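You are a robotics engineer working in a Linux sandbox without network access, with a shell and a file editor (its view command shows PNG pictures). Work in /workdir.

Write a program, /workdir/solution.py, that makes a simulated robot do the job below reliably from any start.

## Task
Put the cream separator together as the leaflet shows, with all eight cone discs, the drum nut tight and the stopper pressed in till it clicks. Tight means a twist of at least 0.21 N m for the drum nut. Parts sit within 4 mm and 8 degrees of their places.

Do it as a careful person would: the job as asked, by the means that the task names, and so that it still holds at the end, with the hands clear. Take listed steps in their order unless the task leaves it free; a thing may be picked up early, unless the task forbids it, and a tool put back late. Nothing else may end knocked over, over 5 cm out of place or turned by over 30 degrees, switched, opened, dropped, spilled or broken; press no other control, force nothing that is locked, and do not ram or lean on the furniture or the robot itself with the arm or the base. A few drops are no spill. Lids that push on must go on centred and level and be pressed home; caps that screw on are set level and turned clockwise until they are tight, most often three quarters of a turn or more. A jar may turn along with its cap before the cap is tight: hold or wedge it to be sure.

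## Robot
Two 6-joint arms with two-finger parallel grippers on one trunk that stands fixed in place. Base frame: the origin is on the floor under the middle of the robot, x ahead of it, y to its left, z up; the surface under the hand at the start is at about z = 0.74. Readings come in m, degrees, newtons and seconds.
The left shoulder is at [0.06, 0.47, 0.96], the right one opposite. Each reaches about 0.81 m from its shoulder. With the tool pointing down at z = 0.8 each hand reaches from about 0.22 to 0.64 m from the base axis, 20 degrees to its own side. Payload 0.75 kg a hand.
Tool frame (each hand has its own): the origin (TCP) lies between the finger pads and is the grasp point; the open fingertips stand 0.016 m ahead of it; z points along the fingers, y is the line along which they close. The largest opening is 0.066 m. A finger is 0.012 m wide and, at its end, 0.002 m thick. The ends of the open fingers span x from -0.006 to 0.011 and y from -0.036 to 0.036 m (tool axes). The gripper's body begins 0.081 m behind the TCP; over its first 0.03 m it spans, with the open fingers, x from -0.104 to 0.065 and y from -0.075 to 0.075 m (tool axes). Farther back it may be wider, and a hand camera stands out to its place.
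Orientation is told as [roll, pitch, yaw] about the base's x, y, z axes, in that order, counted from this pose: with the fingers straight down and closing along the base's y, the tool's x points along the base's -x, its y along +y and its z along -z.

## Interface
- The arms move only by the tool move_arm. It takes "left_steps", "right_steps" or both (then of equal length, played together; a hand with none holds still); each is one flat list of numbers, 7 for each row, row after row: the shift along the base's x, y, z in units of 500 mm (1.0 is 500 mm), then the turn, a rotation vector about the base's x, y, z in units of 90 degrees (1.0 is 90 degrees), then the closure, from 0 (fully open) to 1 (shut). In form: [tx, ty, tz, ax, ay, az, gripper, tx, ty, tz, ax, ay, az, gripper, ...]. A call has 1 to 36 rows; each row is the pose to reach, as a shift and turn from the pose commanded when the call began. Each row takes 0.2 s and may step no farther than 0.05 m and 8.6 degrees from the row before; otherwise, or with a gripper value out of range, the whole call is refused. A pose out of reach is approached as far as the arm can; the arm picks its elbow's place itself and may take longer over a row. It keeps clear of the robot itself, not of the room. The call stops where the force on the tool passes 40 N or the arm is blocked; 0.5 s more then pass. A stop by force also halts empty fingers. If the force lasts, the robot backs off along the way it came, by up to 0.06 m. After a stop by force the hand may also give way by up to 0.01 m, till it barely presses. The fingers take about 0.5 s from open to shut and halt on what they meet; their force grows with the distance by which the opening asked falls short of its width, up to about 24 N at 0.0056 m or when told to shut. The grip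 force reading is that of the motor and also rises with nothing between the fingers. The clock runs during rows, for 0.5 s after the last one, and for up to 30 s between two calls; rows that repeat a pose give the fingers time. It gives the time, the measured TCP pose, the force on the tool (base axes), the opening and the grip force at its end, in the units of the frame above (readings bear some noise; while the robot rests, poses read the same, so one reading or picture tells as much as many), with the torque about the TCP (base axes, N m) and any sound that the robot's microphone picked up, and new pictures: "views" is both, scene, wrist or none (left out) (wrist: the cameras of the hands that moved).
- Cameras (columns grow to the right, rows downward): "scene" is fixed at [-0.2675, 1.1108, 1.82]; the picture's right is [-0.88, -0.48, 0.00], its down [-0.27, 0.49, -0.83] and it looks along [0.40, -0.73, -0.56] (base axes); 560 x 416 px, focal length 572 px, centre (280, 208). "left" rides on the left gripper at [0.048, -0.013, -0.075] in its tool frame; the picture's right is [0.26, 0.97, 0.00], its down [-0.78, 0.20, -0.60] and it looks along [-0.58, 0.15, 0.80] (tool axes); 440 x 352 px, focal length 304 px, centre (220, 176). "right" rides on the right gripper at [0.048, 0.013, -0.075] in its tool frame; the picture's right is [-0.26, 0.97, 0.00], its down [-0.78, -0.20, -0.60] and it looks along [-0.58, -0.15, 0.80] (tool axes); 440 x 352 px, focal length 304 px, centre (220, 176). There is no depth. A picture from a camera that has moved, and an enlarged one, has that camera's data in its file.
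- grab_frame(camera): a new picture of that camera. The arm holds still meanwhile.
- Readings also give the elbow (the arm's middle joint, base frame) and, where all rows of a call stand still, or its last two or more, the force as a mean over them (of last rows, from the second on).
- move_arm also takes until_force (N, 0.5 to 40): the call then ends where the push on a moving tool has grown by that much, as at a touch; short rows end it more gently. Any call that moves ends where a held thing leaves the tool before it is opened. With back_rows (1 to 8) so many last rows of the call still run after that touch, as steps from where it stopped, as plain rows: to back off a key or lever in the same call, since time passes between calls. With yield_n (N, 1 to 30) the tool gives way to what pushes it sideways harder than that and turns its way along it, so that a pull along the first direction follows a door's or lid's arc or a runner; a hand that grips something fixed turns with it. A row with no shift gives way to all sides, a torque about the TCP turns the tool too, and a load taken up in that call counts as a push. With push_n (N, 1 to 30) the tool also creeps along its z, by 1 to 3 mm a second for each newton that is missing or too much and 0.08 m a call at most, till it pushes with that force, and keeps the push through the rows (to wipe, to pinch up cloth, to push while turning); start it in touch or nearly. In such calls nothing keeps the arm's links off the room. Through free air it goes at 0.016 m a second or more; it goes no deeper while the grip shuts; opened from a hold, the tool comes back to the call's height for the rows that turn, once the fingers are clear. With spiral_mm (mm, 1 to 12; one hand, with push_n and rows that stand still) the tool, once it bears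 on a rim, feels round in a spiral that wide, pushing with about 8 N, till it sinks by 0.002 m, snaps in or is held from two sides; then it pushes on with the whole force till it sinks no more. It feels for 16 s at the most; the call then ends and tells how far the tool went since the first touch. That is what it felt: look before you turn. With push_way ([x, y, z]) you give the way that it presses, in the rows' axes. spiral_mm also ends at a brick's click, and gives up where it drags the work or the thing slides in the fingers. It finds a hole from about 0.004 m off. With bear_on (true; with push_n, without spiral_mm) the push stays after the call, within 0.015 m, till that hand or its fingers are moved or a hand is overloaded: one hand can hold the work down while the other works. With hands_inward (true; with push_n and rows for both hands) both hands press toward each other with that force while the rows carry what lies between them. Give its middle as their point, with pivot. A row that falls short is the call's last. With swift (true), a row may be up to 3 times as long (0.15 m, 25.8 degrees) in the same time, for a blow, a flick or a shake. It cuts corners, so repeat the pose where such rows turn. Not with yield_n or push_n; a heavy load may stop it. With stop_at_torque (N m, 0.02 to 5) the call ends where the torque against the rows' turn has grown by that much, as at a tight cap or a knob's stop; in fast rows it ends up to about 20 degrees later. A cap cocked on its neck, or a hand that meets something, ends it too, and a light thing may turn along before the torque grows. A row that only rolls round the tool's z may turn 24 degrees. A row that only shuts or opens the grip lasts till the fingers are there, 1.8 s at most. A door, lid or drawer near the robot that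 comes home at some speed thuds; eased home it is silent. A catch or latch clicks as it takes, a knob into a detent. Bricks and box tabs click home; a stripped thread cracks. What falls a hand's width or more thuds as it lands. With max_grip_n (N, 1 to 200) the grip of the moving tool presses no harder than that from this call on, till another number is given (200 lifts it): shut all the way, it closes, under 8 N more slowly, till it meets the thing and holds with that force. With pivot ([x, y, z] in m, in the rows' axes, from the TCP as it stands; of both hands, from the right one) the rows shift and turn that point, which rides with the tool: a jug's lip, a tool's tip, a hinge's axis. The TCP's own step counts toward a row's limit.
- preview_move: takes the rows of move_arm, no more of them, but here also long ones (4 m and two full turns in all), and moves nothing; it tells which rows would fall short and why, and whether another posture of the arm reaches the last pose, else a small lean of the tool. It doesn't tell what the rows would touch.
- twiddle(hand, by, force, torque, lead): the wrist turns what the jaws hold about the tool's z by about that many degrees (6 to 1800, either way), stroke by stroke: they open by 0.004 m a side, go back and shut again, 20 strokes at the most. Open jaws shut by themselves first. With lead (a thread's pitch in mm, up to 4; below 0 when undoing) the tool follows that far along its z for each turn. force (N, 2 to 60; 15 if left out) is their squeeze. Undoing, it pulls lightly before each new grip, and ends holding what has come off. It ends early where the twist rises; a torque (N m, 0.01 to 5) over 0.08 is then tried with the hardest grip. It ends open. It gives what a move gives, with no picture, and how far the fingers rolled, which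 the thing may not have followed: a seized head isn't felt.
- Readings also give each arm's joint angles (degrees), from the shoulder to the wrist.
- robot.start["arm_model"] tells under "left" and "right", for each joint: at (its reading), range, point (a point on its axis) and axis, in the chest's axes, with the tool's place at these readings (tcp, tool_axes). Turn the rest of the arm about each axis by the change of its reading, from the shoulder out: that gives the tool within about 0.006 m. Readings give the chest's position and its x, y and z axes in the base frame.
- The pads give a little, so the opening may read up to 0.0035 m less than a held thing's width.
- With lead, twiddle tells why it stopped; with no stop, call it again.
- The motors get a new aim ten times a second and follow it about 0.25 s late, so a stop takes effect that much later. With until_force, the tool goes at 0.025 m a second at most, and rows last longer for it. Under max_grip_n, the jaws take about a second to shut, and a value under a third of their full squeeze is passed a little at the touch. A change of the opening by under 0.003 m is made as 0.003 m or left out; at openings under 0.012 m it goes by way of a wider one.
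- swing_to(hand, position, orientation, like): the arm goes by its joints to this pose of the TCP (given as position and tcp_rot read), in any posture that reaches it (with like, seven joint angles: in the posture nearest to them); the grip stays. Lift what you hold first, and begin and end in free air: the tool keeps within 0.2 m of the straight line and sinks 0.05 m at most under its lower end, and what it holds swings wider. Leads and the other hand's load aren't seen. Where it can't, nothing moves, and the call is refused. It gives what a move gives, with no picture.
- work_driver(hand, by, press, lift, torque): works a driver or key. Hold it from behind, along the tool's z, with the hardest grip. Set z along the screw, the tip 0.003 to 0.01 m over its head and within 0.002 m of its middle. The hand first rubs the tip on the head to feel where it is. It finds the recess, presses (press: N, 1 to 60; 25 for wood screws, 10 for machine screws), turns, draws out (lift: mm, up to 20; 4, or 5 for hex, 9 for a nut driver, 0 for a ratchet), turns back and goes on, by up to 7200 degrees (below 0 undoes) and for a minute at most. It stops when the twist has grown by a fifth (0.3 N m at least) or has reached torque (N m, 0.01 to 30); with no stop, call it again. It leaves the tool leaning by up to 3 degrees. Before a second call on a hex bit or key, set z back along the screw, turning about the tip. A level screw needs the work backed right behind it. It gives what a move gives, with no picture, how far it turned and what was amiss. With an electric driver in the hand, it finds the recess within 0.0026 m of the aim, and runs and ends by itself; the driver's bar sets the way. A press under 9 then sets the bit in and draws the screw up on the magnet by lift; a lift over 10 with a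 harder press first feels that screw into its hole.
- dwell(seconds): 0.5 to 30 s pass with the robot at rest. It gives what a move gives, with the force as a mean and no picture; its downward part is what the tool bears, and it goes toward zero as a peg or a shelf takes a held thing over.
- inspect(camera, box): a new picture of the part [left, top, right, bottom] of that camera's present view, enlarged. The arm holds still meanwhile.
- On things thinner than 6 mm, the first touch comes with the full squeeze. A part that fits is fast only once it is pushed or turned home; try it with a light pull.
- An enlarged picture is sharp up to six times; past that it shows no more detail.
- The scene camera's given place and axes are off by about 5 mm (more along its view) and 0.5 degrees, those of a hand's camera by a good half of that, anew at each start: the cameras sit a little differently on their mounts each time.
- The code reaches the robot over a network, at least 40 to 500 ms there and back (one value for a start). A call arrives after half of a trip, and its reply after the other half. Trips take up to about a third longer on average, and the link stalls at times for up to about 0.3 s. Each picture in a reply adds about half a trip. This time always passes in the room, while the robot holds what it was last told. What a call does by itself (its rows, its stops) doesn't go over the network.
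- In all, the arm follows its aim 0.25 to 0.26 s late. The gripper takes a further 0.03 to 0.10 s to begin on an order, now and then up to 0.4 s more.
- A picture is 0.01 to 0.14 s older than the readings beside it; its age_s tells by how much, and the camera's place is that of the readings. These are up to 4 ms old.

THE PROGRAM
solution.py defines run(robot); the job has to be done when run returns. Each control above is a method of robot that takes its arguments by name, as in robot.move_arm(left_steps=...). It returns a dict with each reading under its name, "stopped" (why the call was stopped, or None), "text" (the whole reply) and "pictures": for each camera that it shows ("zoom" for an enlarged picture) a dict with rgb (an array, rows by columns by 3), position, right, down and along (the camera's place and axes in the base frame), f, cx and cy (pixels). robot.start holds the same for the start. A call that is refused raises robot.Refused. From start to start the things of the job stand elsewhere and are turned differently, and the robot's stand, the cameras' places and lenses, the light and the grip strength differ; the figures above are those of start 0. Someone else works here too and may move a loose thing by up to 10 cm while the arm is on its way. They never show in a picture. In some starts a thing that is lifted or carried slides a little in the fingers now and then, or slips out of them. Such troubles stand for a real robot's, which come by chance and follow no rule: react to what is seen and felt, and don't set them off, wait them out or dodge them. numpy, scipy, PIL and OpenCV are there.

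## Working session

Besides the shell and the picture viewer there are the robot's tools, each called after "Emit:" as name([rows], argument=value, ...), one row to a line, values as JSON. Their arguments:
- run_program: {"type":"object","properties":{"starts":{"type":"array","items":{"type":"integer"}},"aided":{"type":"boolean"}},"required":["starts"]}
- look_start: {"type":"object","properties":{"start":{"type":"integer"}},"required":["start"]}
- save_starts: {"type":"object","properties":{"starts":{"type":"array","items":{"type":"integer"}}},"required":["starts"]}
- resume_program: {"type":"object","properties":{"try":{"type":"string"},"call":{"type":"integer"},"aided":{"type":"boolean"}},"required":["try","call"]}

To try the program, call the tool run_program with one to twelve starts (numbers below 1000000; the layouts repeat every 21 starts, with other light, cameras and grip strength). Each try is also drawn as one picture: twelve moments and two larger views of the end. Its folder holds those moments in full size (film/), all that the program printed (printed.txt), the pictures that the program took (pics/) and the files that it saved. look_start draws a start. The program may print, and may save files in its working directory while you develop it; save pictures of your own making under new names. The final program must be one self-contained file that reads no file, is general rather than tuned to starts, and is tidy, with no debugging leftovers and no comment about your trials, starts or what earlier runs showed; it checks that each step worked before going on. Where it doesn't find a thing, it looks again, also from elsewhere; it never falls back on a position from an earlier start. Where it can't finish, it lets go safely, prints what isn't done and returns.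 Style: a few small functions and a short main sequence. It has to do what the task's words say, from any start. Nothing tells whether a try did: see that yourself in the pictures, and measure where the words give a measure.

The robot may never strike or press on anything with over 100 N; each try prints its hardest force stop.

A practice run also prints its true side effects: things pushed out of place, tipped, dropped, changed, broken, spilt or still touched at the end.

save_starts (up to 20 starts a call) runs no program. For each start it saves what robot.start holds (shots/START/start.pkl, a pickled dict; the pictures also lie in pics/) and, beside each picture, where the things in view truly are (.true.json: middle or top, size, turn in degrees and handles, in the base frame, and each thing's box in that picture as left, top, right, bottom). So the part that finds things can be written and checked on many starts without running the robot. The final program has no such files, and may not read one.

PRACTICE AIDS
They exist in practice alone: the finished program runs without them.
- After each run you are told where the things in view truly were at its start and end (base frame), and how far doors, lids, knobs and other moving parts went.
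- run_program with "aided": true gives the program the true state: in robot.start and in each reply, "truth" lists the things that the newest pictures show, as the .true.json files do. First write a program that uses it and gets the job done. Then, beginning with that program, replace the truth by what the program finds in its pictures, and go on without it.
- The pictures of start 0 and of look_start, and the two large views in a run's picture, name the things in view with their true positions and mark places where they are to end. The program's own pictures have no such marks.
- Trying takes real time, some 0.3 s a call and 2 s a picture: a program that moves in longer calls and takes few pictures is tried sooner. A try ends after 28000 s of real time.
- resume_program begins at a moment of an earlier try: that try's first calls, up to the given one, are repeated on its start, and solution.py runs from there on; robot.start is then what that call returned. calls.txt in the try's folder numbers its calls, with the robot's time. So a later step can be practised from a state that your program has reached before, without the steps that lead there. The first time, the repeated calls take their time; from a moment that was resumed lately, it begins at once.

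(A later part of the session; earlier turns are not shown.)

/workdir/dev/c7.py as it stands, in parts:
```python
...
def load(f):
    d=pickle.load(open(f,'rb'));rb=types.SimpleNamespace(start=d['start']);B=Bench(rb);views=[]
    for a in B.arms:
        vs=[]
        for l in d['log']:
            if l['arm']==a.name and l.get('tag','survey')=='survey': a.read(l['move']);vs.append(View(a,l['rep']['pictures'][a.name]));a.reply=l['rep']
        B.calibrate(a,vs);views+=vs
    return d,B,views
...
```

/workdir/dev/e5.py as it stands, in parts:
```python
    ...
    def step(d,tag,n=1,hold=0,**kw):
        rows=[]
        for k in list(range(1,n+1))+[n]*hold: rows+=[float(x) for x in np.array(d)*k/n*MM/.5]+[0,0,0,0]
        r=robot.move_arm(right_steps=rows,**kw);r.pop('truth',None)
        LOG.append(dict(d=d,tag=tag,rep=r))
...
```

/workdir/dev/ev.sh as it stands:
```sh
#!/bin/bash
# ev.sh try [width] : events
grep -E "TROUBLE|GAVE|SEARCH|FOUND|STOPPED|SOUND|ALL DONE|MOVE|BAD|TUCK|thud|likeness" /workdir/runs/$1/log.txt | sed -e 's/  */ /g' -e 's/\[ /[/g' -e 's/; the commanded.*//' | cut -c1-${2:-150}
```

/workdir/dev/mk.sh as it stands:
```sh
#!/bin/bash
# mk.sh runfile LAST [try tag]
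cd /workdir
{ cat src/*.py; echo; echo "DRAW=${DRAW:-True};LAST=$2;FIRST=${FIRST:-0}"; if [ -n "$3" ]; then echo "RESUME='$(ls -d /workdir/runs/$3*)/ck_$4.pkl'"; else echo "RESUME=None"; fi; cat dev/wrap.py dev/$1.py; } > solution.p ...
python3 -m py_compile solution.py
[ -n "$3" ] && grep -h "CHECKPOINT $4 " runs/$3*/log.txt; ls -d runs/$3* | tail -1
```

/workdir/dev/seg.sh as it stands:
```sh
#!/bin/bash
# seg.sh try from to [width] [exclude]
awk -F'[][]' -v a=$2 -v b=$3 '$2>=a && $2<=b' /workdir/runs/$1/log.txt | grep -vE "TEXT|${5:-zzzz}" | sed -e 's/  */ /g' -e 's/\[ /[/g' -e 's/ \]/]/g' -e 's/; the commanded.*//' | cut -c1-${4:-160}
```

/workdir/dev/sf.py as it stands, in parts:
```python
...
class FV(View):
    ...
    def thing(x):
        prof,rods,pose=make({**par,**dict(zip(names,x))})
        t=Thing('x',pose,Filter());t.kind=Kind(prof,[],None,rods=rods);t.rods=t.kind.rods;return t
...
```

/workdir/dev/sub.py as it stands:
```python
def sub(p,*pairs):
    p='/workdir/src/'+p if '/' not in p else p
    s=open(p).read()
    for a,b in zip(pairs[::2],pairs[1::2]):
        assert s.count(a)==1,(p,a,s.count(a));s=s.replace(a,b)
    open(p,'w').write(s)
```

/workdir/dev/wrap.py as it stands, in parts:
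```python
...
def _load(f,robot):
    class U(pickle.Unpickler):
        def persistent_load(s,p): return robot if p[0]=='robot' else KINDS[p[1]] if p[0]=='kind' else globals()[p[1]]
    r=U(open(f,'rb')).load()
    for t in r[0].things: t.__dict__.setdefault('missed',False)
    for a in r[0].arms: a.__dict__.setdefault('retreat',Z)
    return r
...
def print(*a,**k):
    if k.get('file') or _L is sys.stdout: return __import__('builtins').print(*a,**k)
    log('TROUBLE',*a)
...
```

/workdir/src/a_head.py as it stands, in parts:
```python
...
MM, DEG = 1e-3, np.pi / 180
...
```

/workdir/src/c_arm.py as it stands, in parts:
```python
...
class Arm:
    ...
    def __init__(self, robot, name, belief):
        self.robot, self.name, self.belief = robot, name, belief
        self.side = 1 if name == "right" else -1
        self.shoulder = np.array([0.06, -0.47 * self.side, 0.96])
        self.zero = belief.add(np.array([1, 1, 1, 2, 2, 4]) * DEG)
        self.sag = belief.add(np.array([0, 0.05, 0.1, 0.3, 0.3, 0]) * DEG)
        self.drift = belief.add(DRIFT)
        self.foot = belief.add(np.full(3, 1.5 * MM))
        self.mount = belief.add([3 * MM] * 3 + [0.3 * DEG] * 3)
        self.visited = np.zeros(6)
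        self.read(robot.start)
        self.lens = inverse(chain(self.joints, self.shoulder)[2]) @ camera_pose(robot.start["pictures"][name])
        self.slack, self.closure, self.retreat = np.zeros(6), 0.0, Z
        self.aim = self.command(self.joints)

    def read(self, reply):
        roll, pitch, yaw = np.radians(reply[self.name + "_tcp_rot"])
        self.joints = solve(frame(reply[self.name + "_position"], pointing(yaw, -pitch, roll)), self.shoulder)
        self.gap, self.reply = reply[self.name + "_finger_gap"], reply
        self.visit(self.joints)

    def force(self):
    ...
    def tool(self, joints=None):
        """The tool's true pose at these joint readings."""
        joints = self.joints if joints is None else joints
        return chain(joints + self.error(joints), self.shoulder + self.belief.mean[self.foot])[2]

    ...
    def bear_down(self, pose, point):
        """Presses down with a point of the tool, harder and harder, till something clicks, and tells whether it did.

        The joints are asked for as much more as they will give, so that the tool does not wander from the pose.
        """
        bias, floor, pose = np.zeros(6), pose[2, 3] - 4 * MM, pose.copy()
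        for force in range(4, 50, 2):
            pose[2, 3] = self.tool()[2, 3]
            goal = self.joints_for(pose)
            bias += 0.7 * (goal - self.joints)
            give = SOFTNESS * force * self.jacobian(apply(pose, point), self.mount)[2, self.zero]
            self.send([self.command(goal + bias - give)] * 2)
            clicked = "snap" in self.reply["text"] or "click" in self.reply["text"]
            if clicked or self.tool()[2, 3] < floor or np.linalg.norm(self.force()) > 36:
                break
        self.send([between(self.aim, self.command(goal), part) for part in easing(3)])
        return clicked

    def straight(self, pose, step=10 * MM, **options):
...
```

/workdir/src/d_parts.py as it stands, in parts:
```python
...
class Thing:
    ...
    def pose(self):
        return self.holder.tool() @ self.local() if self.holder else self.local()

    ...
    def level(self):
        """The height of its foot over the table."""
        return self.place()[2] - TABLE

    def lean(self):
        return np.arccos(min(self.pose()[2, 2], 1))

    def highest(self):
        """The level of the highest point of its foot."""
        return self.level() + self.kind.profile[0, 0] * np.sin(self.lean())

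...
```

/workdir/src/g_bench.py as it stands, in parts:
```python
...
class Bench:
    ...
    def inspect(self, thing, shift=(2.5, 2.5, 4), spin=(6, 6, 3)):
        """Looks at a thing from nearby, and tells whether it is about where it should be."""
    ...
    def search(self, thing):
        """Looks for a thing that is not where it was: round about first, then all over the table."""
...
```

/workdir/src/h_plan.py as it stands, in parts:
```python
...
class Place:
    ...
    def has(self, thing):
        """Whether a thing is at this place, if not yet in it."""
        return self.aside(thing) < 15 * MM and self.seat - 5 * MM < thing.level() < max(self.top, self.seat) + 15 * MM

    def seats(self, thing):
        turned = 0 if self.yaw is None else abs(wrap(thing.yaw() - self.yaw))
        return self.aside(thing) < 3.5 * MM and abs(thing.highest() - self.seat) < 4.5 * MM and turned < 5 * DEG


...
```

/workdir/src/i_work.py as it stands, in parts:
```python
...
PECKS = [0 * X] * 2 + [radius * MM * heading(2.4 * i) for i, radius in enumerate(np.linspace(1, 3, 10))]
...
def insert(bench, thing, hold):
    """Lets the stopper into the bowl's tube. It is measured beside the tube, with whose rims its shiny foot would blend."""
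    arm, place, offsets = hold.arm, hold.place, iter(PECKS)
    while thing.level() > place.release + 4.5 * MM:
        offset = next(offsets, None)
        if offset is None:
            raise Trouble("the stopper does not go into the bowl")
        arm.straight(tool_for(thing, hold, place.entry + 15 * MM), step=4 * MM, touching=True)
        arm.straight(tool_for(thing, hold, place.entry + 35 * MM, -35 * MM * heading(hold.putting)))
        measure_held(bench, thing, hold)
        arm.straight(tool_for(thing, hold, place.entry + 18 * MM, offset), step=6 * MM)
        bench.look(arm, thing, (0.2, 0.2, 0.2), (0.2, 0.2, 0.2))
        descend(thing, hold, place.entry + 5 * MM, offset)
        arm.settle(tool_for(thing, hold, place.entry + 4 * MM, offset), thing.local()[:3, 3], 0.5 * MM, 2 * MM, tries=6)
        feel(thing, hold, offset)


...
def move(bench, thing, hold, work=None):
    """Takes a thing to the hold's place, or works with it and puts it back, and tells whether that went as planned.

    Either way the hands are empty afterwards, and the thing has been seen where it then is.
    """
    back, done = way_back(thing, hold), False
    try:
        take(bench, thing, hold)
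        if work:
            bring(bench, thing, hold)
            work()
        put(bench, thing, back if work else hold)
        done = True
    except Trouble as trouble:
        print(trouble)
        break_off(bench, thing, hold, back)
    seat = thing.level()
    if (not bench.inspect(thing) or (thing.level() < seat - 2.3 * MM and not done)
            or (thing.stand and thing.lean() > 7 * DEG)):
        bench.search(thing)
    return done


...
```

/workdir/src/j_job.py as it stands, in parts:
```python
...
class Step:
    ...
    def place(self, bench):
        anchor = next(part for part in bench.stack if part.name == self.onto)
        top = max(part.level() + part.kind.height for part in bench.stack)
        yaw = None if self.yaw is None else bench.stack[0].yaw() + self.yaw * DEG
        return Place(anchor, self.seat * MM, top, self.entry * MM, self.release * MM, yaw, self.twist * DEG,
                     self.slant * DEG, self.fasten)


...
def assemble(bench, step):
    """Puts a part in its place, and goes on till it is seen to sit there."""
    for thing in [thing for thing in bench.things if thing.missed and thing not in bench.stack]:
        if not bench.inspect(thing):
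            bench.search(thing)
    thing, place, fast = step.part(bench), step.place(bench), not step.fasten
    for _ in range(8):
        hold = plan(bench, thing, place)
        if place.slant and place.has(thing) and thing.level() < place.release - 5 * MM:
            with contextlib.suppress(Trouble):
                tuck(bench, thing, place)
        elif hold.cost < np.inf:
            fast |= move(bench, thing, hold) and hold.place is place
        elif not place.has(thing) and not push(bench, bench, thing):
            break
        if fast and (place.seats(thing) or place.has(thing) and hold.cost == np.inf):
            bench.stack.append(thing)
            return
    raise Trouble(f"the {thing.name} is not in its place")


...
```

```bash
cd /workdir; cat > /tmp/e2.py <<'E'
exec(open('dev/sub.py').read())
sub('c_arm.py','''        self.visited = np.zeros(6)
''','''        self.visited, self.clicked = np.zeros(6), False
''','''        self.gap, self.reply = reply[self.name + "_finger_gap"], reply
''','''        self.gap, self.reply = reply[self.name + "_finger_gap"], reply
        self.clicked |= any(sound in reply.get("text", "") for sound in ("snap", "click"))
''','''        for force in range(4, 50, 2):
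            pose[2, 3] = self.tool()[2, 3]
''','''        for force in range(4, 50, 2):
            pose[2, 3] = self.tool()[2, 3]
''','''            clicked = "snap" in self.reply["text"] or "click" in self.reply["text"]
            if clicked or''','''            if self.clicked or''','''        return clicked
''','''        return self.clicked
''')
sub('i_work.py','''    arm, place, offsets = hold.arm, hold.place, iter(PECKS)
''','''    arm, place, offsets = hold.arm, hold.place, iter(PECKS)
    arm.clicked = False
''','''    seat = thing.level()
    if (not bench.inspect(thing) or (thing.level() < seat - 2.3 * MM and not done)
            or (thing.stand and thing.lean() > 7 * DEG)):
        bench.search(thing)
''','''    seat, seen = thing.level(), bench.inspect(thing)
    sunk = not done and thing.level() < seat - 2.3 * MM and not hold.place.has(thing)
    if not seen or sunk or (thing.stand and thing.lean() > 7 * DEG):
        bench.search(thing)
''')
sub('h_plan.py','''self.seat - 5 * MM < thing.level() <''','''self.seat - 8 * MM < thing.level() <''','''and abs(thing.highest() - self.seat) < 4.5 * MM and turned''','''and -8 * MM < thing.highest() - self.seat < 4.5 * MM and turned''')
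sub('j_job.py','''place.has(thing) and hold.cost == np.inf):''','''place.has(thing) and (step.fasten or hold.cost == np.inf)):''')
E
python3 /tmp/e2.py; python3 - <<'E'
import pickle,glob
s=pickle.load(open(glob.glob('/workdir/shots/*/start.pkl')[0],'rb'));print(s.keys());print(s.get('text','')[:600])
E
grep -n "sunk" -B12 -A4 src/i_work.py
```

```text
dict_keys(['stopped', 'text', 'time_s', 'left_position', 'left_tcp_rot', 'left_ft_force', 'left_moment', 'left_finger_gap', 'left_finger_force', 'left_joint angles', 'left_elbow', 'right_position', 'right_tcp_rot', 'right_ft_force', 'right_moment', 'right_finger_gap', 'right_finger_force', 'right_joint angles', 'right_elbow', 'chest position', 'chest axes', 'pictures', 'arm_model'])
time_s: 0.0
left_position: [0.3573, 0.2178, 1.0446]
left_tcp_rot: [0.8, 0.9, -0.1]
left_ft_force: [-1.0, 0.2, -0.2]
left_moment: [0.0, 0.03, -0.02]
left_finger_gap: 0.066
left_finger_force: 0.0
left_joint angles: [40.3, 6.7, 0.0, 84.6, 0.0, 89.9, 40.2]
left_elbow: [0.132, 0.4089, 1.2511]
right_position: [0.2815, -0.0605, 1.0456]
right_tcp_rot: [-1.1, 0.6, 0.2]
right_ft_force: [0.5, 0.0, -0.2]
right_moment: [-0.02, 0.02, 0.0]
right_finger_gap: 0.066
right_finger_force: 0.0
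right_joint angles: [61.6, 22.9, 0.0, 60.9, 0.0, 97.4, 61.3]
right_elbow: [0.142, -0.3191, 1.213]
chest position: [-0.0001,
338-    back, done = way_back(thing, hold), False
339-    try:
340-        take(bench, thing, hold)
341-        if work:
342-            bring(bench, thing, hold)
343-            work()
344-        put(bench, thing, back if work else hold)
345-        done = True
346-    except Trouble as trouble:
347-        print(trouble)
348-        break_off(bench, thing, hold, back)
349-    seat, seen = thing.level(), bench.inspect(thing)
350:    sunk = not done and thing.level() < seat - 2.3 * MM and not hold.place.has(thing)
351:    if not seen or sunk or (thing.stand and thing.lean() > 7 * DEG):
352-        bench.search(thing)
353-    return done
354-
355-
```

```bash
cd /workdir; cat > /tmp/e2.py <<'E'
exec(open('dev/sub.py').read())
sub('i_work.py','''and not hold.place.has(thing)
    if not seen''','''and not (hold.place.fasten and hold.place.has(thing))
    if not seen''')
sub('c_arm.py','reply.get("text", "")','reply["text"]')
E
python3 /tmp/e2.py; sed -i "s/    for a in r\[0\].arms: a.__dict__.setdefault('retreat',Z)/    for a in r[0].arms: a.__dict__.setdefault('retreat',Z);a.__dict__.setdefault('clicked',False)/" dev/wrap.py; DRAW=True dev/mk.sh r1 20; df -h /workdir | tail -1
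```

```text
runs/050_start67
/dev/vda        252G   13G   69G  16% /
```

Emit:
run_program(starts=[68,70,71,72,74,76], aided=true)

```text
start 68: the program ran to its end; ended at 2552 s after 1235 calls; force stops 0; side effects: none; picture: runs/051_start68/film.png
truly, at the start (base frame, m): drum base middle [0.333, -0.158, 0.787], turned 173.0 degrees; sealing ring middle [0.315, -0.269, 0.754], turned -83.0 degrees; disc carrier middle [0.63, -0.027, 0.769], turned -141.0 degrees; cone disc middle [0.299, 0.247, 0.771], turned -88.0 degrees; cone disc middle [0.302, 0.161, 0.771], turned -88.0 degrees; cone disc middle [0.305, 0.075, 0.771], turned -88.0 degrees; cone disc middle [0.308, -0.011, 0.771], turned -88.0 degrees; cone disc middle [0.385, 0.25, 0.771], turned -88.0 degrees; cone disc middle [0.388, 0.164, 0.771], turned -88.0 degrees; cone disc middle [0.391, 0.078, 0.771], turned -88.0 degrees; cone disc middle [0.394, -0.008, 0.771], turned -88.0 degrees; necked top disc middle [0.611, 0.083, 0.759], turned -138.0 degrees; drum hood middle [0.528, 0.243, 0.777], turned 42.0 degrees; skim milk spout middle [0.343, -0.425, 0.779], turned -103.0 degrees; cream spout middle [0.531, -0.449, 0.756], turned -128.0 degrees; float chamber middle [0.347, -0.714, 0.76], turned -51.0 degrees
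truly, at the end (base frame, m): drum hood middle [0.524, -0.2, 0.899], turned -42.0 degrees; skim milk spout middle [0.504, -0.17, 0.893], turned 124.0 degrees; cream spout middle [0.509, -0.221, 0.942], turned -126.0 degrees; float chamber middle [0.526, -0.2, 0.972], turned 94.0 degrees; milk tank middle [0.525, -0.199, 1.031], turned 121.0 degrees; tank stopper middle [0.525, -0.199, 1.05], turned -176.0 degrees; seal rest middle [0.314, -0.27, 0.746], turned 7.0 degrees

start 70: the program ran to its end; ended at 2663 s after 1636 calls; force stops 0; side effects: none; picture: runs/051_start70/film.png
truly, at the start (base frame, m): drum base middle [0.259, -0.193, 0.787], turned 4.0 degrees; sealing ring middle [0.297, -0.328, 0.754], turned -106.0 degrees; disc carrier middle [0.672, -0.29, 0.769], turned 58.0 degrees; cone disc middle [0.258, 0.212, 0.771], turned -88.0 degrees; cone disc middle [0.26, 0.126, 0.771], turned -88.0 degrees; cone disc middle [0.263, 0.04, 0.771], turned -88.0 degrees; cone disc middle [0.265, -0.046, 0.771], turned -88.0 degrees; cone disc middle [0.344, 0.215, 0.771], turned -88.0 degrees; cone disc middle [0.346, 0.129, 0.771], turned -88.0 degrees; cone disc middle [0.349, 0.043, 0.771], turned -88.0 degrees; cone disc middle [0.351, -0.043, 0.771], turned -88.0 degrees; necked top disc middle [0.449, 0.263, 0.759], turned -134.0 degrees; drum hood middle [0.464, -0.066, 0.777], turned -55.0 degrees; skim milk spout middle [0.28, -0.523, 0.779], turned -89.0 degrees; cream spout middle [0.471, -0.436, 0.756], turned -13.0 degrees; float chamber middle [0.421, -0.785, 0.76], turned 96.0 degrees
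truly, at the end (base frame, m): skim milk spout middle [0.452, -0.22, 0.893], turned 124.0 degrees; cream spout middle [0.457, -0.272, 0.942], turned -124.0 degrees; float chamber middle [0.471, -0.249, 0.972], turned 157.0 degrees; milk tank middle [0.47, -0.25, 1.031], turned 12.0 degrees; drum nut middle [0.473, -0.25, 0.943], turned 126.0 degrees; tank stopper middle [0.47, -0.25, 1.05], turned 165.0 degrees; seal rest middle [0.297, -0.328, 0.746], turned -16.0 degrees

start 71: the program ran to its end; ended at 2055 s after 1072 calls; force stops 0; side effects: none; picture: runs/051_start71/film.png
truly, at the start (base frame, m): drum base middle [0.315, -0.116, 0.787], turned -99.0 degrees; sealing ring middle [0.271, -0.215, 0.754], turned -88.0 degrees; disc carrier middle [0.632, -0.179, 0.769], turned -62.0 degrees; cone disc middle [0.248, 0.249, 0.771], turned -89.0 degrees; cone disc middle [0.249, 0.163, 0.771], turned -89.0 degrees; cone disc middle [0.251, 0.077, 0.771], turned -89.0 degrees; cone disc middle [0.253, -0.009, 0.771], turned -89.0 degrees; cone disc middle [0.334, 0.251, 0.771], turned -89.0 degrees; cone disc middle [0.335, 0.165, 0.771], turned -89.0 degrees; cone disc middle [0.337, 0.079, 0.771], turned -89.0 degrees; cone disc middle [0.339, -0.007, 0.771], turned -89.0 degrees; necked top disc middle [0.556, 0.006, 0.759], turned -94.0 degrees; drum hood middle [0.487, 0.137, 0.777], turned -108.0 degrees; skim milk spout middle [0.278, -0.362, 0.779], turned -91.0 degrees; cream spout middle [0.435, -0.373, 0.756], turned -82.0 degrees; float chamber middle [0.39, -0.578, 0.76], turned -34.0 degrees
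truly, at the end (base frame, m): skim milk spout middle [0.454, -0.119, 0.893], turned 123.0 degrees; cream spout middle [0.459, -0.17, 0.942], turned -126.0 degrees; float chamber middle [0.475, -0.148, 0.972], turned -23.0 degrees; milk float middle [0.474, -0.147, 0.973], turned 99.0 degrees; milk tank middle [0.474, -0.148, 1.031], turned 119.0 degrees; tank stopper middle [0.474, -0.148, 1.05], turned -144.0 degrees

start 72: the program ran to its end; ended at 2320 s after 1145 calls; force stops 0; side effects: none; picture: runs/051_start72/film.png
truly, at the start (base frame, m): drum base middle [0.316, -0.115, 0.787], turned -155.0 degrees; sealing ring middle [0.384, -0.252, 0.754], turned -73.0 degrees; disc carrier middle [0.675, -0.261, 0.769], turned 102.0 degrees; cone disc middle [0.308, 0.262, 0.771], turned -90.0 degrees; cone disc middle [0.308, 0.176, 0.771], turned -90.0 degrees; cone disc middle [0.308, 0.09, 0.771], turned -90.0 degrees; cone disc middle [0.309, 0.004, 0.771], turned -90.0 degrees; cone disc middle [0.394, 0.263, 0.771], turned -90.0 degrees; cone disc middle [0.394, 0.177, 0.771], turned -90.0 degrees; cone disc middle [0.394, 0.091, 0.771], turned -90.0 degrees; cone disc middle [0.395, 0.005, 0.771], turned -90.0 degrees; necked top disc middle [0.562, 0.011, 0.759], turned -43.0 degrees; drum hood middle [0.659, 0.136, 0.777], turned 51.0 degrees; skim milk spout middle [0.352, -0.429, 0.779], turned -87.0 degrees; cream spout middle [0.553, -0.396, 0.756], turned -81.0 degrees; float chamber middle [0.392, -0.621, 0.76], turned 13.0 degrees
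truly, at the end (base frame, m): skim milk spout middle [0.503, -0.169, 0.893], turned 124.0 degrees; cream spout middle [0.508, -0.22, 0.942], turned -126.0 degrees; float chamber middle [0.523, -0.198, 0.972], turned 38.0 degrees; milk float middle [0.525, -0.199, 0.973], turned 139.0 degrees; milk tank middle [0.524, -0.199, 1.031], turned -19.0 degrees; tank stopper middle [0.524, -0.199, 1.05], turned -133.0 degrees

start 74: the program ran to its end; ended at 1587 s after 949 calls; force stops 0; side effects: none; picture: runs/051_start74/film.png
truly, at the start (base frame, m): drum base middle [0.276, -0.302, 0.787], turned -77.0 degrees; sealing ring middle [0.276, -0.447, 0.754], turned -89.0 degrees; disc carrier middle [0.589, -0.208, 0.769], turned -119.0 degrees; cone disc middle [0.287, 0.069, 0.771], turned -89.0 degrees; cone disc middle [0.288, -0.017, 0.771], turned -89.0 degrees; cone disc middle [0.29, -0.103, 0.771], turned -89.0 degrees; cone disc middle [0.292, -0.189, 0.771], turned -89.0 degrees; cone disc middle [0.373, 0.071, 0.771], turned -89.0 degrees; cone disc middle [0.374, -0.015, 0.771], turned -89.0 degrees; cone disc middle [0.376, -0.101, 0.771], turned -89.0 degrees; cone disc middle [0.378, -0.187, 0.771], turned -89.0 degrees; necked top disc middle [0.627, -0.412, 0.759], turned 122.0 degrees; drum hood middle [0.317, 0.186, 0.777], turned -174.0 degrees; skim milk spout middle [0.293, -0.593, 0.779], turned -85.0 degrees; cream spout middle [0.455, -0.576, 0.756], turned -87.0 degrees; float chamber middle [0.349, -0.791, 0.76], turned 91.0 degrees
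truly, at the end (base frame, m): cone disc middle [0.472, -0.35, 0.887], turned -68.0 degrees; cone disc middle [0.473, -0.35, 0.879], turned 138.0 degrees; cone disc middle [0.473, -0.351, 0.898], turned -100.0 degrees; cone disc middle [0.472, -0.35, 0.89], turned -143.0 degrees; cone disc middle [0.472, -0.35, 0.883], turned 125.0 degrees; drum hood middle [0.474, -0.35, 0.899], turned -153.0 degrees; skim milk spout middle [0.452, -0.32, 0.893], turned 125.0 degrees; cream spout middle [0.457, -0.371, 0.942], turned -125.0 degrees; float chamber middle [0.473, -0.349, 0.972], turned -172.0 degrees; milk tank middle [0.473, -0.348, 1.031], turned -94.0 degrees; drum nut middle [0.473, -0.35, 0.943], turned 122.0 degrees; tank stopper middle [0.473, -0.348, 1.05], turned -97.0 degrees; seal rest middle [0.281, -0.448, 0.746], turned 1.0 degrees

start 76: the program ran to its end; ended at 1847 s after 1117 calls; force stops 0; side effects: none; picture: runs/051_start76/film.png
truly, at the start (base frame, m): drum base middle [0.288, -0.289, 0.787], turned -92.0 degrees; sealing ring middle [0.277, -0.424, 0.754], turned -86.0 degrees; disc carrier middle [0.646, -0.44, 0.769], turned -57.0 degrees; cone disc middle [0.34, 0.103, 0.771], turned -92.0 degrees; cone disc middle [0.336, 0.017, 0.771], turned -92.0 degrees; cone disc middle [0.333, -0.069, 0.771], turned -92.0 degrees; cone disc middle [0.329, -0.155, 0.771], turned -92.0 degrees; cone disc middle [0.426, 0.099, 0.771], turned -92.0 degrees; cone disc middle [0.422, 0.013, 0.771], turned -92.0 degrees; cone disc middle [0.419, -0.073, 0.771], turned -92.0 degrees; cone disc middle [0.415, -0.159, 0.771], turned -92.0 degrees; necked top disc middle [0.558, -0.044, 0.759], turned 41.0 degrees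; drum hood middle [0.58, 0.055, 0.777], turned -96.0 degrees; skim milk spout middle [0.297, -0.593, 0.779], turned -72.0 degrees; cream spout middle [0.491, -0.598, 0.756], turned 93.0 degrees; float chamber middle [0.424, -0.854, 0.76], turned -61.0 degrees
truly, at the end (base frame, m): cone disc middle [0.473, -0.35, 0.894], turned -96.0 degrees; cone disc middle [0.473, -0.351, 0.887], turned -122.0 degrees; cone disc middle [0.473, -0.35, 0.879], turned 109.0 degrees; cone disc middle [0.473, -0.35, 0.871], turned -174.0 degrees; cone disc middle [0.473, -0.35, 0.898], turned 132.0 degrees; cone disc middle [0.473, -0.35, 0.89], turned -115.0 degrees; cone disc middle [0.472, -0.351, 0.883], turned 57.0 degrees; necked top disc middle [0.474, -0.35, 0.912], turned 51.0 degrees; drum hood middle [0.473, -0.35, 0.899], turned 153.0 degrees; skim milk spout middle [0.452, -0.32, 0.893], turned 125.0 degrees; cream spout middle [0.458, -0.371, 0.942], turned -124.0 degrees; float chamber middle [0.474, -0.348, 0.972], turned 22.0 degrees; milk tank middle [0.474, -0.349, 1.031], turned 168.0 degrees; tank stopper middle [0.474, -0.349, 1.05], turned -118.0 degrees; seal rest middle [0.277, -0.424, 0.746], turned 4.0 degrees; stopper holder middle [0.613, -0.549, 0.757], turned -93.0 degrees
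```

```bash
cd /workdir; cat > dev/sum.sh <<'E'
#!/bin/bash
# sum.sh tries... : only the unusual events
for t in "$@"; do echo "== $t"; /workdir/dev/ev.sh $t 135 | awk '/ MOVE /{k=$3" "$4; if($0~/MOVE peck/){print;next}; if($0~/cone disc/){if($0~/0\.8[5-9][0-9]*\] /)print;next}; if($0~/to mark/&&$0!~/stopper/)next; if(k==last||$0~/cost ([5-9]|[1-9][0-9])\./)print; last=k;next} /MOVED True/{next} /likeness/{next} {print}' | cut -c1-125; done
E
chmod +x dev/sum.sh; dev/sum.sh $(cd runs; ls -d 051*)
```

```text
== 051_start68
[923] STOPPED stopped in row 19 (right hand): the torque grew by the amount asked
[934] STOPPED stopped in row 9 (right hand): the torque grew by the amount asked
[1207] MOVE peck 265.4
[1224] SOUND snap
[1231] ALL DONE
== 051_start70
[169] STOPPED stopped in row 12 (right hand): the arm was blocked
[213] MOVE disc carrier [0.47, -0.254, 0.862] right cost 1.5 tilt 0 side 1 az 24 24 to drum base [0.471, -0.253]
[261] MOVE disc carrier [0.469, -0.253, 0.866] right cost 1.5 tilt 0 side 1 az 24 24 to drum base [0.472, -0.253]
[301] MOVE disc carrier [0.468, -0.254, 0.868] right cost 1.5 tilt 0 side 1 az 24 24 to drum base [0.472, -0.253]
[355] MOVE disc carrier [0.468, -0.254, 0.868] right cost 1.5 tilt 0 side 1 az 24 24 to drum base [0.472, -0.253]
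[627] look r free BAD sup 0.22/560 ch [0. -0. 0.1 0. 0. 0. ] cone disc rel [-213.5 376.2 22.3] lean [0.1 -0.1] | disc:0.49/16
[627] TROUBLE the cone disc is not where it was
[634] MOVED False cone disc rel [-215. 374.1 23.7] lean [0.2 -0.2] yaw -1 aside 432.2 over -114.2
[1125] TROUBLE the fingers missed the drum nut
[1131] MOVED False drum nut rel [0.2 0.6 203.7] lean [0.9 -3. ] yaw -0 aside 1.2 over 7.1
[1131] MOVE drum nut [0.471, -0.251, 0.944] right cost 0.7 tilt 0 side 1 az 60 60 to drum base [0.471, -0.252]
[1156] look r free BAD sup 0.15/493 ch [0. 0. 0. 0. 0. 0.] drum nut rel [-4. 0. 219.8] lean [0. 0.] | hood:0.46/348/3 peg:0.4
[1156] TROUBLE the drum nut is not where it was
[1161] MOVED False drum nut rel [0.3 0.4 202.9] lean [0.3 -1.8] yaw -0 aside 0.9 over 5.9
[1161] MOVE drum nut [0.471, -0.251, 0.943] right cost 0.6 tilt 0 side 1 az 60 60 to drum base [0.471, -0.252]
[1264] STOPPED stopped in row 27 (right hand): the torque grew by the amount asked
[1273] STOPPED stopped in row 3 (right hand): the torque grew by the amount asked
[1345] look r free BAD sup 0.03/725 ch [-0. 0. 0. 0. 0. -0.] cream spout rel [-28.4 -179.8 -0.1] lean [0. -0.2] | 
[1345] TROUBLE the cream spout is not where it was
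[1350] look r free BAD sup 0.04/1380 ch [0. 0. 0. 0. 0. 0.] cream spout rel [-28.4 -179.8 -0.1] lean [0. 0.] | 
[1352] look r free BAD sup 0.08/1421 ch [0. 0. 0. 0. 0. 0.] cream spout rel [-28.4 -179.8 -0.1] lean [0. 0.] | 
[1354] look r free BAD sup 0.06/1481 ch [0. 0. 0. 0. 0. 0.] cream spout rel [-28.4 -179.8 -0.1] lean [0. 0.] | 
[1354] SEARCH cream spout [0.442, -0.432, 0.74]
[1364] FOUND cream spout [0.385, -0.425, 0.739]
[1364] MOVED False cream spout rel [-85.9 -173.1 -0.7] lean [-0.1 0.3] yaw -13 aside 193.2 over -186.4
[1364] MOVE cream spout [0.385, -0.425, 0.739] right cost 0.6 tilt 0 side -1 az 12 264 to skim milk spout [0.471, -0.253]
[1479] STOPPED stopped in row 5 (right hand): the held thing left the tool
[1479] TROUBLE the right arm stopped: stopped in row 5 (right hand): the held thing left the tool
[1480] TROUBLE the bowl has slipped out
[1486] look r free BAD sup 0.04/663 ch [0. 0. 0. 0. 0. 0.] bowl rel [-1.2 0.6 246.3] lean [0. 0.] | 
[1488] look r free BAD sup 0.11/681 ch [0. 0. 0. 0. 0. 0.] bowl rel [-1.2 0.6 246.3] lean [0. 0.] | 
[1490] look r free BAD sup 0.06/662 ch [0. 0. 0. 0. 0. 0.] bowl rel [-1.2 0.6 246.3] lean [0. 0.] | 
[1490] SEARCH bowl [0.47, -0.251, 0.986]
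[1524] FOUND bowl [0.641, -0.674, 0.739]
[1524] MOVED False bowl rel [170.5 -421.6 -1.4] lean [-0.4 -0.1] yaw -0 aside 458.1 over -247.3
[1607] MOVE peck 262.0
[1625] SOUND snap
[1632] ALL DONE
== 051_start71
[398] look r held BAD sup 0.10/579 ch [-0. 0. 0. -0. 0. 0.] cone disc rel [1.6 -0.9 160.8] lean [-0.6 -0.6] | carr:-0.03/203/
[769] STOPPED stopped in row 18 (right hand): the torque grew by the amount asked
[776] STOPPED stopped in row 8 (right hand): the torque grew by the amount asked
[1044] MOVE peck 264.9
[1060] SOUND snap
[1067] ALL DONE
== 051_start72
[838] STOPPED stopped in row 18 (right hand): the torque grew by the amount asked
[850] STOPPED stopped in row 3 (right hand): the torque grew by the amount asked
[1117] MOVE peck 264.3
[1133] SOUND snap
[1140] ALL DONE
== 051_start74
[671] STOPPED stopped in row 19 (right hand): the torque grew by the amount asked
[683] STOPPED stopped in row 3 (right hand): the torque grew by the amount asked
[920] MOVE peck 264.6
[938] SOUND snap
[945] ALL DONE
== 051_start76
[785] STOPPED stopped in row 26 (right hand): the held thing left the tool
[785] TROUBLE the right arm stopped: stopped in row 26 (right hand): the held thing left the tool
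[791] MOVED False drum nut rel [0.2 -0.1 198.5] lean [-1.2 1.5] yaw -157 aside 0.7 over 1.5
[791] MOVE drum nut [0.47, -0.356, 0.938] right cost 0.7 tilt 0 side 1 az 36 36 to drum base [0.47, -0.356]
[804] STOPPED stopped in row 7 (right hand): the torque grew by the amount asked
[816] STOPPED stopped in row 3 (right hand): the torque grew by the amount asked
[825] STOPPED stopped in row 3 (right hand): the torque grew by the amount asked
[835] look r free BAD sup 0.04/1252 ch [0. 0. 0. 0. 0. 0.] skim milk spout rel [-189. -208.8 -0.5] lean [0.1 0. ] | 
[835] TROUBLE the skim milk spout is not where it was
[840] look r free BAD sup 0.05/1436 ch [0. 0. 0. 0. 0. 0.] skim milk spout rel [-189. -208.8 -0.5] lean [0. 0.] | 
[842] look r free BAD sup 0.04/1554 ch [0. 0. 0. 0. 0. 0.] skim milk spout rel [-189. -208.8 -0.5] lean [0. 0.] | 
[844] look r free BAD sup 0.07/1372 ch [0. 0. 0. 0. 0. 0.] skim milk spout rel [-189. -208.8 -0.5] lean [0. 0.] | 
[844] SEARCH skim milk spout [0.281, -0.565, 0.739]
[854] FOUND skim milk spout [0.246, -0.651, 0.739]
[854] MOVED False skim milk spout rel [-223.7 -294.6 -1.1] lean [0.1 -0.2] yaw -68 aside 369.9 over -114.9
[854] MOVE skim milk spout [0.246, -0.651, 0.739] right cost 0.4 tilt 0 side 1 az 240 72 to housing [0.47, -0.356]
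[1089] MOVE peck 260.8
[1106] SOUND snap
[1113] ALL DONE
```

```bash
cd /workdir; dev/seg.sh 051_start70 135 262 170 | grep -vE "grip|go right" | cut -c1-170
```

```text
[135] settle [-1.9 1.3 0.] -> [-0.3 0. -1.7] rot [0.1 0.3 0.] calls 2 F [-0.3, 0.2, 2.5]
[136] straight to z 175.0 err [-0.3 1.1 1.2] F [0.9, 0.1, 5.4] gap 4.2 foot 161.9
[137] settle [-0.3 1.4 0.] -> [0.4 -0.4 -2.] rot [-0.2 -0.1 0.2] calls 1 F [1.0, -0.2, 2.7]
[138] straight to z 163.3 err [0.9 -1. 0.4] F [0.9, 0.1, 4.0] gap 4.2 foot 149.5
[139] look r held sup 0.51/432 ch [0. -0.1 0.1 -0.1 0.4 0.1] sealing ring rel [1.1 -2. 149.2] lean [-2.2 -18.7] | base:0.50/814/22 disc:0.45/100/0 disc:0.45/319/2 disc:0.
[139] truth [0.472, -0.254, 0.892] [0.874, 0.91] yaw 14.0 tilt 21 est [0.4717, -0.2552, 0.891] 123
[140] straight to z 160.3 err [0.6 -1.5 0.4] F [0.6, -0.4, 4.5] gap 4.2 foot 146.4
[145] settle [0.6 -1.7 0.4] -> [0.1 -0.2 -1.4] rot [1. -0.1 0.3] calls 5 F [-1.3, 0.1, 1.3]
[146] look r held sup 0.50/440 ch [-0. 0. 0. -0.1 -0. -0.] sealing ring rel [0.9 1.8 145.1] lean [-2.2 -20.4] | disc:0.44/321/2 disc:0.48/240/0 disc:0.42/188/0 disc:0.36/
[146] truth [0.472, -0.251, 0.887] [0.868, 0.907] yaw 14.0 tilt 23 est [0.4715, -0.2514, 0.887] 123
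[147] straight to z 147.8 err [2.3 0.4 1.9] F [0.7, 0.2, 4.0] gap 4.2 foot 135.6
[148] settle [2.5 0.2 2.1] -> [-0.1 0.2 -0.1] rot [0.2 -0.4 -0.2] calls 1 F [1.2, -0.4, 3.3]
[149] look r held sup 0.61/300 ch [0.4 0.1 0.1 0.8 -1.3 0.4] sealing ring rel [0.7 1.4 132.8] lean [-3.2 -20.8] | disc:0.41/317/2 disc:0.45/238/0 disc:0.42/181/0 disc:0.3
[149] truth [0.472, -0.251, 0.875] [0.856, 0.894] yaw 13.0 tilt 22 est [0.4713, -0.2519, 0.8747] 122
[154] settle [0.3 2.6 -0.7] -> [-0.3 0.7 -0.2] rot [1.9 -0.5 -0.3] calls 5 F [-1.7, 4.1, -0.2]
[160] look r free sup 0.70/416 ch [-0.1 1.6 3.4 5.9 1.8 0.] sealing ring rel [0.4 1.4 121.4] lean [1.8 -5.9] | carr:0.47/487/1
[160] truth [0.473, -0.249, 0.864] [0.858, 0.87] yaw 14.0 tilt 7 est [0.4712, -0.2515, 0.8634] 121
[160] MOVED True sealing ring rel [0.4 1.4 121.4] lean [1.8 -5.9] yaw 120 aside 1.8 over 7.1
[163] look r free sup 0.65/444 ch [-0.5 -0. -2.5 -10.6 -2.8 0.5] sealing ring rel [-0.1 1.3 118.9] lean [-1. 4.7] | base:0.32/853/12
[163] truth [0.472, -0.249, 0.861] [0.856, 0.867] yaw 10.0 tilt 5 est [0.4706, -0.2511, 0.8609] 121
[165] straight to z 151.5 err [16.6 -19.8 21.] F [-3.4, -20.1, 24.4] gap 17.3 
[166] settle [17.3 -20.2 21.3] -> [18.5 -22.7 21.9] rot [-0. -2.5 -3.1] calls 1 F [7.1, -6.6, 11.7]
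[167] straight to z 144.5 err [18.9 -25.3 22.6] F [-4.6, -19.9, 22.6] gap 15.7 
[168] straight to z 144.5 err [17.3 -20.6 19.] F [0.4, -16.4, 21.9] gap 15.0 
[169] STOPPED stopped in row 12 (right hand): the arm was blocked
[169] CHECKPOINT 2 495s
[169] STEP 2 disc carrier
[169] MOVE disc carrier [0.671, -0.292, 0.74] right cost 2.1 tilt 20 side 1 az 24 24 to drum base [0.471, -0.253]
[172] look r free sup 0.39/603 ch [-1.1 -0. 0.2 0. 0.2 -0.] disc carrier rel [198.7 -39.7 0.] lean [0.2 0.] | 
[172] truth [0.672, -0.29, 0.769] [0.74, 0.798] yaw 58.0 tilt 0 est [0.6695, -0.2922, 0.769] 0
[173] straight to z 79.5 err [2.6 1.4 0.4] F [16.4, 5.1, -4.5] gap 36.0 
[174] settle [2.8 1.4 0.4] -> [-0.6 -0.6 -1.1] rot [-0. -0. -0.3] calls 1 F [19.5, 5.3, -4.6]
[175] straight to z 48.5 err [-1.9 -0.5 -0.6] F [-5.8, -0.7, 3.3] gap 36.0 
[180] settle [-1.9 -0.5 -0.6] -> [1.3 -0.7 1.4] rot [-0.1 -0.4 0.1] calls 5 F [-17.4, -4.7, 3.4]
[181] look r free sup 0.45/864 ch [-0.6 -0. 0.1 0.1 0.3 -0.] disc carrier rel [198.1 -39.7 0.1] lean [0.5 -0.] | 
[181] truth [0.672, -0.29, 0.769] [0.74, 0.798] yaw 58.0 tilt 0 est [0.6691, -0.2923, 0.7691] 0
[182] settle [2. -0.6 1.4] -> [0.2 -1.1 -0.3] rot [-0.2 -0. -0.3] calls 1 F [-15.9, -4.5, 2.3]
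[185] look r held sup 0.48/667 ch [-0.2 0.2 -0. -0.3 0.4 0.1] disc carrier rel [199.4 -41.2 18.2] lean [1.4 0.] | 
[185] truth [0.674, -0.291, 0.787] [0.758, 0.816] yaw 58.0 tilt 0 est [0.6709, -0.2937, 0.7871] 0
[187] look r held sup 0.47/667 ch [-0.1 0. 0.2 -0.2 -0.1 0.] disc carrier rel [-3.4 -14.7 226.9] lean [0.3 0.3] | 
[187] truth [0.469, -0.264, 0.994] [0.965, 1.024] yaw 59.0 tilt 1 est [0.4675, -0.2671, 0.9959] 1
[188] straight to z 260.0 err [-2.5 -0.9 -0.1] F [0.8, -1.8, 3.5] gap 20.2 foot 212.0
[189] settle [-2.5 -1. 0.] -> [0.1 0.2 -0.9] rot [0.1 -0.6 -0.4] calls 1 F [1.4, 0.0, 3.1]
[190] straight to z 246.9 err [-1.2 1.4 0.8] F [-0.5, 1.1, 3.7] gap 20.2 foot 199.8
[191] look r held sup 0.46/667 ch [0. -0. -0.1 0. -0. 0.] disc carrier rel [-0.8 0.7 199.7] lean [-0.1 0.1] | 
[191] truth [0.472, -0.249, 0.968] [0.938, 0.997] yaw 59.0 tilt 1 est [0.4699, -0.2518, 0.9687] 1
[196] settle [-1.2 1. 1.8] -> [0.3 0.2 0.8] rot [-0. -0.4 0.4] calls 5 F [10.5, 6.0, 0.2]
[196] settle [0.3 0.2 0.] -> [0.3 0.2 0.] rot [-0. -0.4 0.4] calls 0 F [10.5, 6.0, 0.2]
[197] straight to z 234.4 err [-0.3 -0.5 0.7] F [1.1, 0.4, 3.9] gap 20.2 foot 187.3
[197] settle [-0.2 -0.3 0.] -> [-0.2 -0.3 0.] rot [0.1 -0.1 -0.1] calls 0 F [1.1, 0.4, 3.9]
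[198] straight to z 223.1 err [-0.1 -0.5 0.2] F [0.7, -0.5, 3.3] gap 20.2 foot 175.5
[198] settle [0.2 -0.8 0.] -> [0.2 -0.8 0.] rot [-0.4 -0.3 -0.] calls 0 F [0.7, -0.5, 3.3]
[199] straight to z 211.2 err [-1.3 0.9 1.] F [0.4, 1.5, 3.6] gap 20.2 foot 164.5
[201] settle [-1.5 0.8 0.] -> [-0.1 -0.6 -1.1] rot [-0.2 0. 0.] calls 2 F [-0.2, 0.2, 2.1]
[202] straight to z 199.2 err [-0.1 0.4 0.1] F [-0.7, -0.3, 3.1] gap 20.2 foot 151.5
[202] settle [-0.1 0.5 0.] -> [-0.1 0.5 0.] rot [0.1 0. -0.3] calls 0 F [-0.7, -0.3, 3.1]
[203] straight to z 187.3 err [0.2 0.2 0.2] F [-0.3, 0.2, 4.2] gap 20.2 foot 139.7
[203] settle [0.4 0.1 0.] -> [0.4 0.1 0.] rot [-0. -0.2 0.1] calls 0 F [-0.3, 0.2, 4.2]
[204] straight to z 175.4 err [-0. -0.3 -0.1] F [-0.3, -1.1, 1.9] gap 20.2 foot 127.6
[204] settle [-0.1 -0.2 0.] -> [-0.1 -0.2 0.] rot [0.2 0. -0.7] calls 0 F [-0.3, -1.1, 1.9]
[205] straight to z 163.3 err [-0.1 0.5 3.8] F [-0.7, 1.8, 7.1] gap 20.2 foot 119.4
[207] look r held sup 0.49/565 ch [0. -0. -0.7 0.2 -0.3 -0.] disc carrier rel [1. -0.4 119.9] lean [-0.8 -0.] | ring:0.47/300/7
[207] truth [0.473, -0.25, 0.887] [0.858, 0.917] yaw 59.0 tilt 1 est [0.4713, -0.253, 0.8889] 1
[213] look r free sup 0.46/524 ch [-1. -0.5 4.2 0.1 -0.6 0.] disc carrier rel [-0.8 -1. 122.2] lean [-0.6 -0.1] | base:0.46/682/1 ring:0.45/307/3
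[213] truth [0.474, -0.25, 0.887] [0.858, 0.916] yaw 59.0 tilt 0 est [0.4699, -0.2535, 0.8912] 1
[213] MOVED True disc carrier rel [-0.8 -1. 122.2] lean [-0.6 -0.1] yaw 0 aside 1.3 over 4.5
[213] MOVE disc carrier [0.47, -0.254, 0.862] right cost 1.5 tilt 0 side 1 az 24 24 to drum base [0.471, -0.253]
[216] look r free sup 0.43/673 ch [-0.2 1.3 0.3 0.2 0.7 -0.4] disc carrier rel [-1. 0.3 122.5] lean [0.1 -0.3] | base:0.49/732/2
[216] truth [0.474, -0.25, 0.887] [0.858, 0.916] yaw 59.0 tilt 0 est [0.47, -0.2524, 0.8915] 0
[217] straight to z 201.0 err [-0.7 -1.6 -1.4] F [-4.8, -1.8, 1.2] gap 36.0 
[219] settle [-0.8 -1.8 -1.4] -> [0.4 0.9 -0.7] rot [0.4 0.1 0.1] calls 2 F [7.4, 4.0, -3.0]
[220] straight to z 170.0 err [0.3 -0.8 3.5] F [0.6, -0.7, 3.3] gap 36.0 
[221] settle [0.4 -0.7 3.5] -> [0.1 -1.1 -0.6] rot [0. -0.3 -0.5] calls 1 F [0.2, 0.0, 2.9]
[222] look r free sup 0.44/883 ch [-0.2 -1.2 0.3 -0.5 -0.4 1.1] disc carrier rel [-1.2 -0.9 122.8] lean [-0.3 0.2] | 
[222] truth [0.474, -0.25, 0.887] [0.858, 0.916] yaw 59.0 tilt 0 est [0.4695, -0.2533, 0.8918] 2
[226] settle [0.8 -0.6 -1.4] -> [-0.5 -0.7 0.3] rot [-0.7 0.5 -0.1] calls 4 F [-10.5, -5.1, 0.2]
[228] straight to z 171.7 err [-1.4 0.8 -0.8] F [-12.5, -5.7, -1.0] gap 19.8 foot 123.2
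[229] look r held sup 0.54/628 ch [0. -0.3 -0.5 0.9 1. -0.] disc carrier rel [-1.2 -0.6 123.6] lean [0.8 1.4] | ring:0.46/374/1
[229] truth [0.474, -0.249, 0.887] [0.858, 0.917] yaw 59.0 tilt 0 est [0.4701, -0.2523, 0.8926] 2
[235] settle [-1.7 -0.3 0.4] -> [1. 0.4 1.] rot [-0.4 1.1 0.1] calls 6 F [-7.3, -3.7, -1.6]
[237] settle [1. 0.4 0.] -> [0.7 0.2 0.] rot [-0.4 1.2 -0.3] calls 2 F [-4.5, -1.9, -0.8]
[238] straight to z 161.2 err [0.6 0.2 9.7] F [4.1, 2.8, 6.9] gap 19.8 foot 123.7
[240] look r held sup 0.53/572 ch [2.8 -0. -0.4 0.1 3.4 0.1] disc carrier rel [-0.9 -0.6 124.3] lean [2.5 1.1] | base:0.37/614/3 ring:0.49/327/1
[240] truth [0.475, -0.249, 0.888] [0.857, 0.918] yaw 60.0 tilt 2 est [0.4712, -0.2525, 0.8933] 1
[241] straight to z 178.8 err [-0.1 0.4 -5.9] F [10.2, 5.3, -3.3] gap 19.8 foot 125.8
[242] straight to z 178.8 err [0.2 0.3 -1.6] F [9.3, 4.8, -3.2] gap 19.8 foot 130.1
[243] look r held sup 0.57/547 ch [-1.5 0.2 3. -0.6 0.5 0.2] disc carrier rel [2.1 0.9 127.4] lean [0.8 -0.4] | base:0.31/587/3 ring:0.44/243/0
[243] truth [0.476, -0.249, 0.893] [0.864, 0.923] yaw 60.0 tilt 1 est [0.4734, -0.2517, 0.8964] 1
[249] settle [1.6 1.2 -2.3] -> [0.1 -0.8 -1.1] rot [-0.4 0.4 -0.] calls 6 F [-6.3, -3.7, 0.4]
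[249] settle [0.1 -0.8 0.] -> [0.1 -0.8 0.] rot [-0.4 0.4 -0.] calls 0 F [-6.3, -3.7, 0.4]
[250] straight to z 166.6 err [0.9 0.9 4.1] F [2.5, 1.2, 10.8] gap 19.8 foot 120.6
[252] settle [1.2 1. 0.] -> [1. 1. 0.1] rot [0.1 -0.4 0.2] calls 2 F [5.7, 2.5, 7.6]
[253] straight to z 164.0 err [0.6 0.6 6.5] F [-8.1, -2.0, 10.6] gap 19.8 foot 120.5
[255] look r held sup 0.57/574 ch [0.2 -0.1 0.9 -0.2 1. 0.2] disc carrier rel [1.3 0.4 119.6] lean [0.4 -0.1] | ring:0.50/344/0
[255] truth [0.474, -0.249, 0.887] [0.858, 0.916] yaw 60.0 tilt 0 est [0.4724, -0.2522, 0.8886] 2
[261] look r free sup 0.56/590 ch [-2. -0.6 7.9 -0.9 -0.6 -0.6] disc carrier rel [-1.6 -0.9 125.9] lean [-0.6 0.9] | base:0.41/726/1
[261] truth [0.474, -0.249, 0.887] [0.858, 0.916] yaw 60.0 tilt 0 est [0.4692, -0.2529, 0.8949] 1
[261] MOVED True disc carrier rel [-1.6 -0.9 125.9] lean [-0.6 0.9] yaw 0 aside 2.2 over 8.5
[261] MOVE disc carrier [0.469, -0.253, 0.866] right cost 1.5 tilt 0 side 1 az 24 24 to drum base [0.472, -0.253]
```

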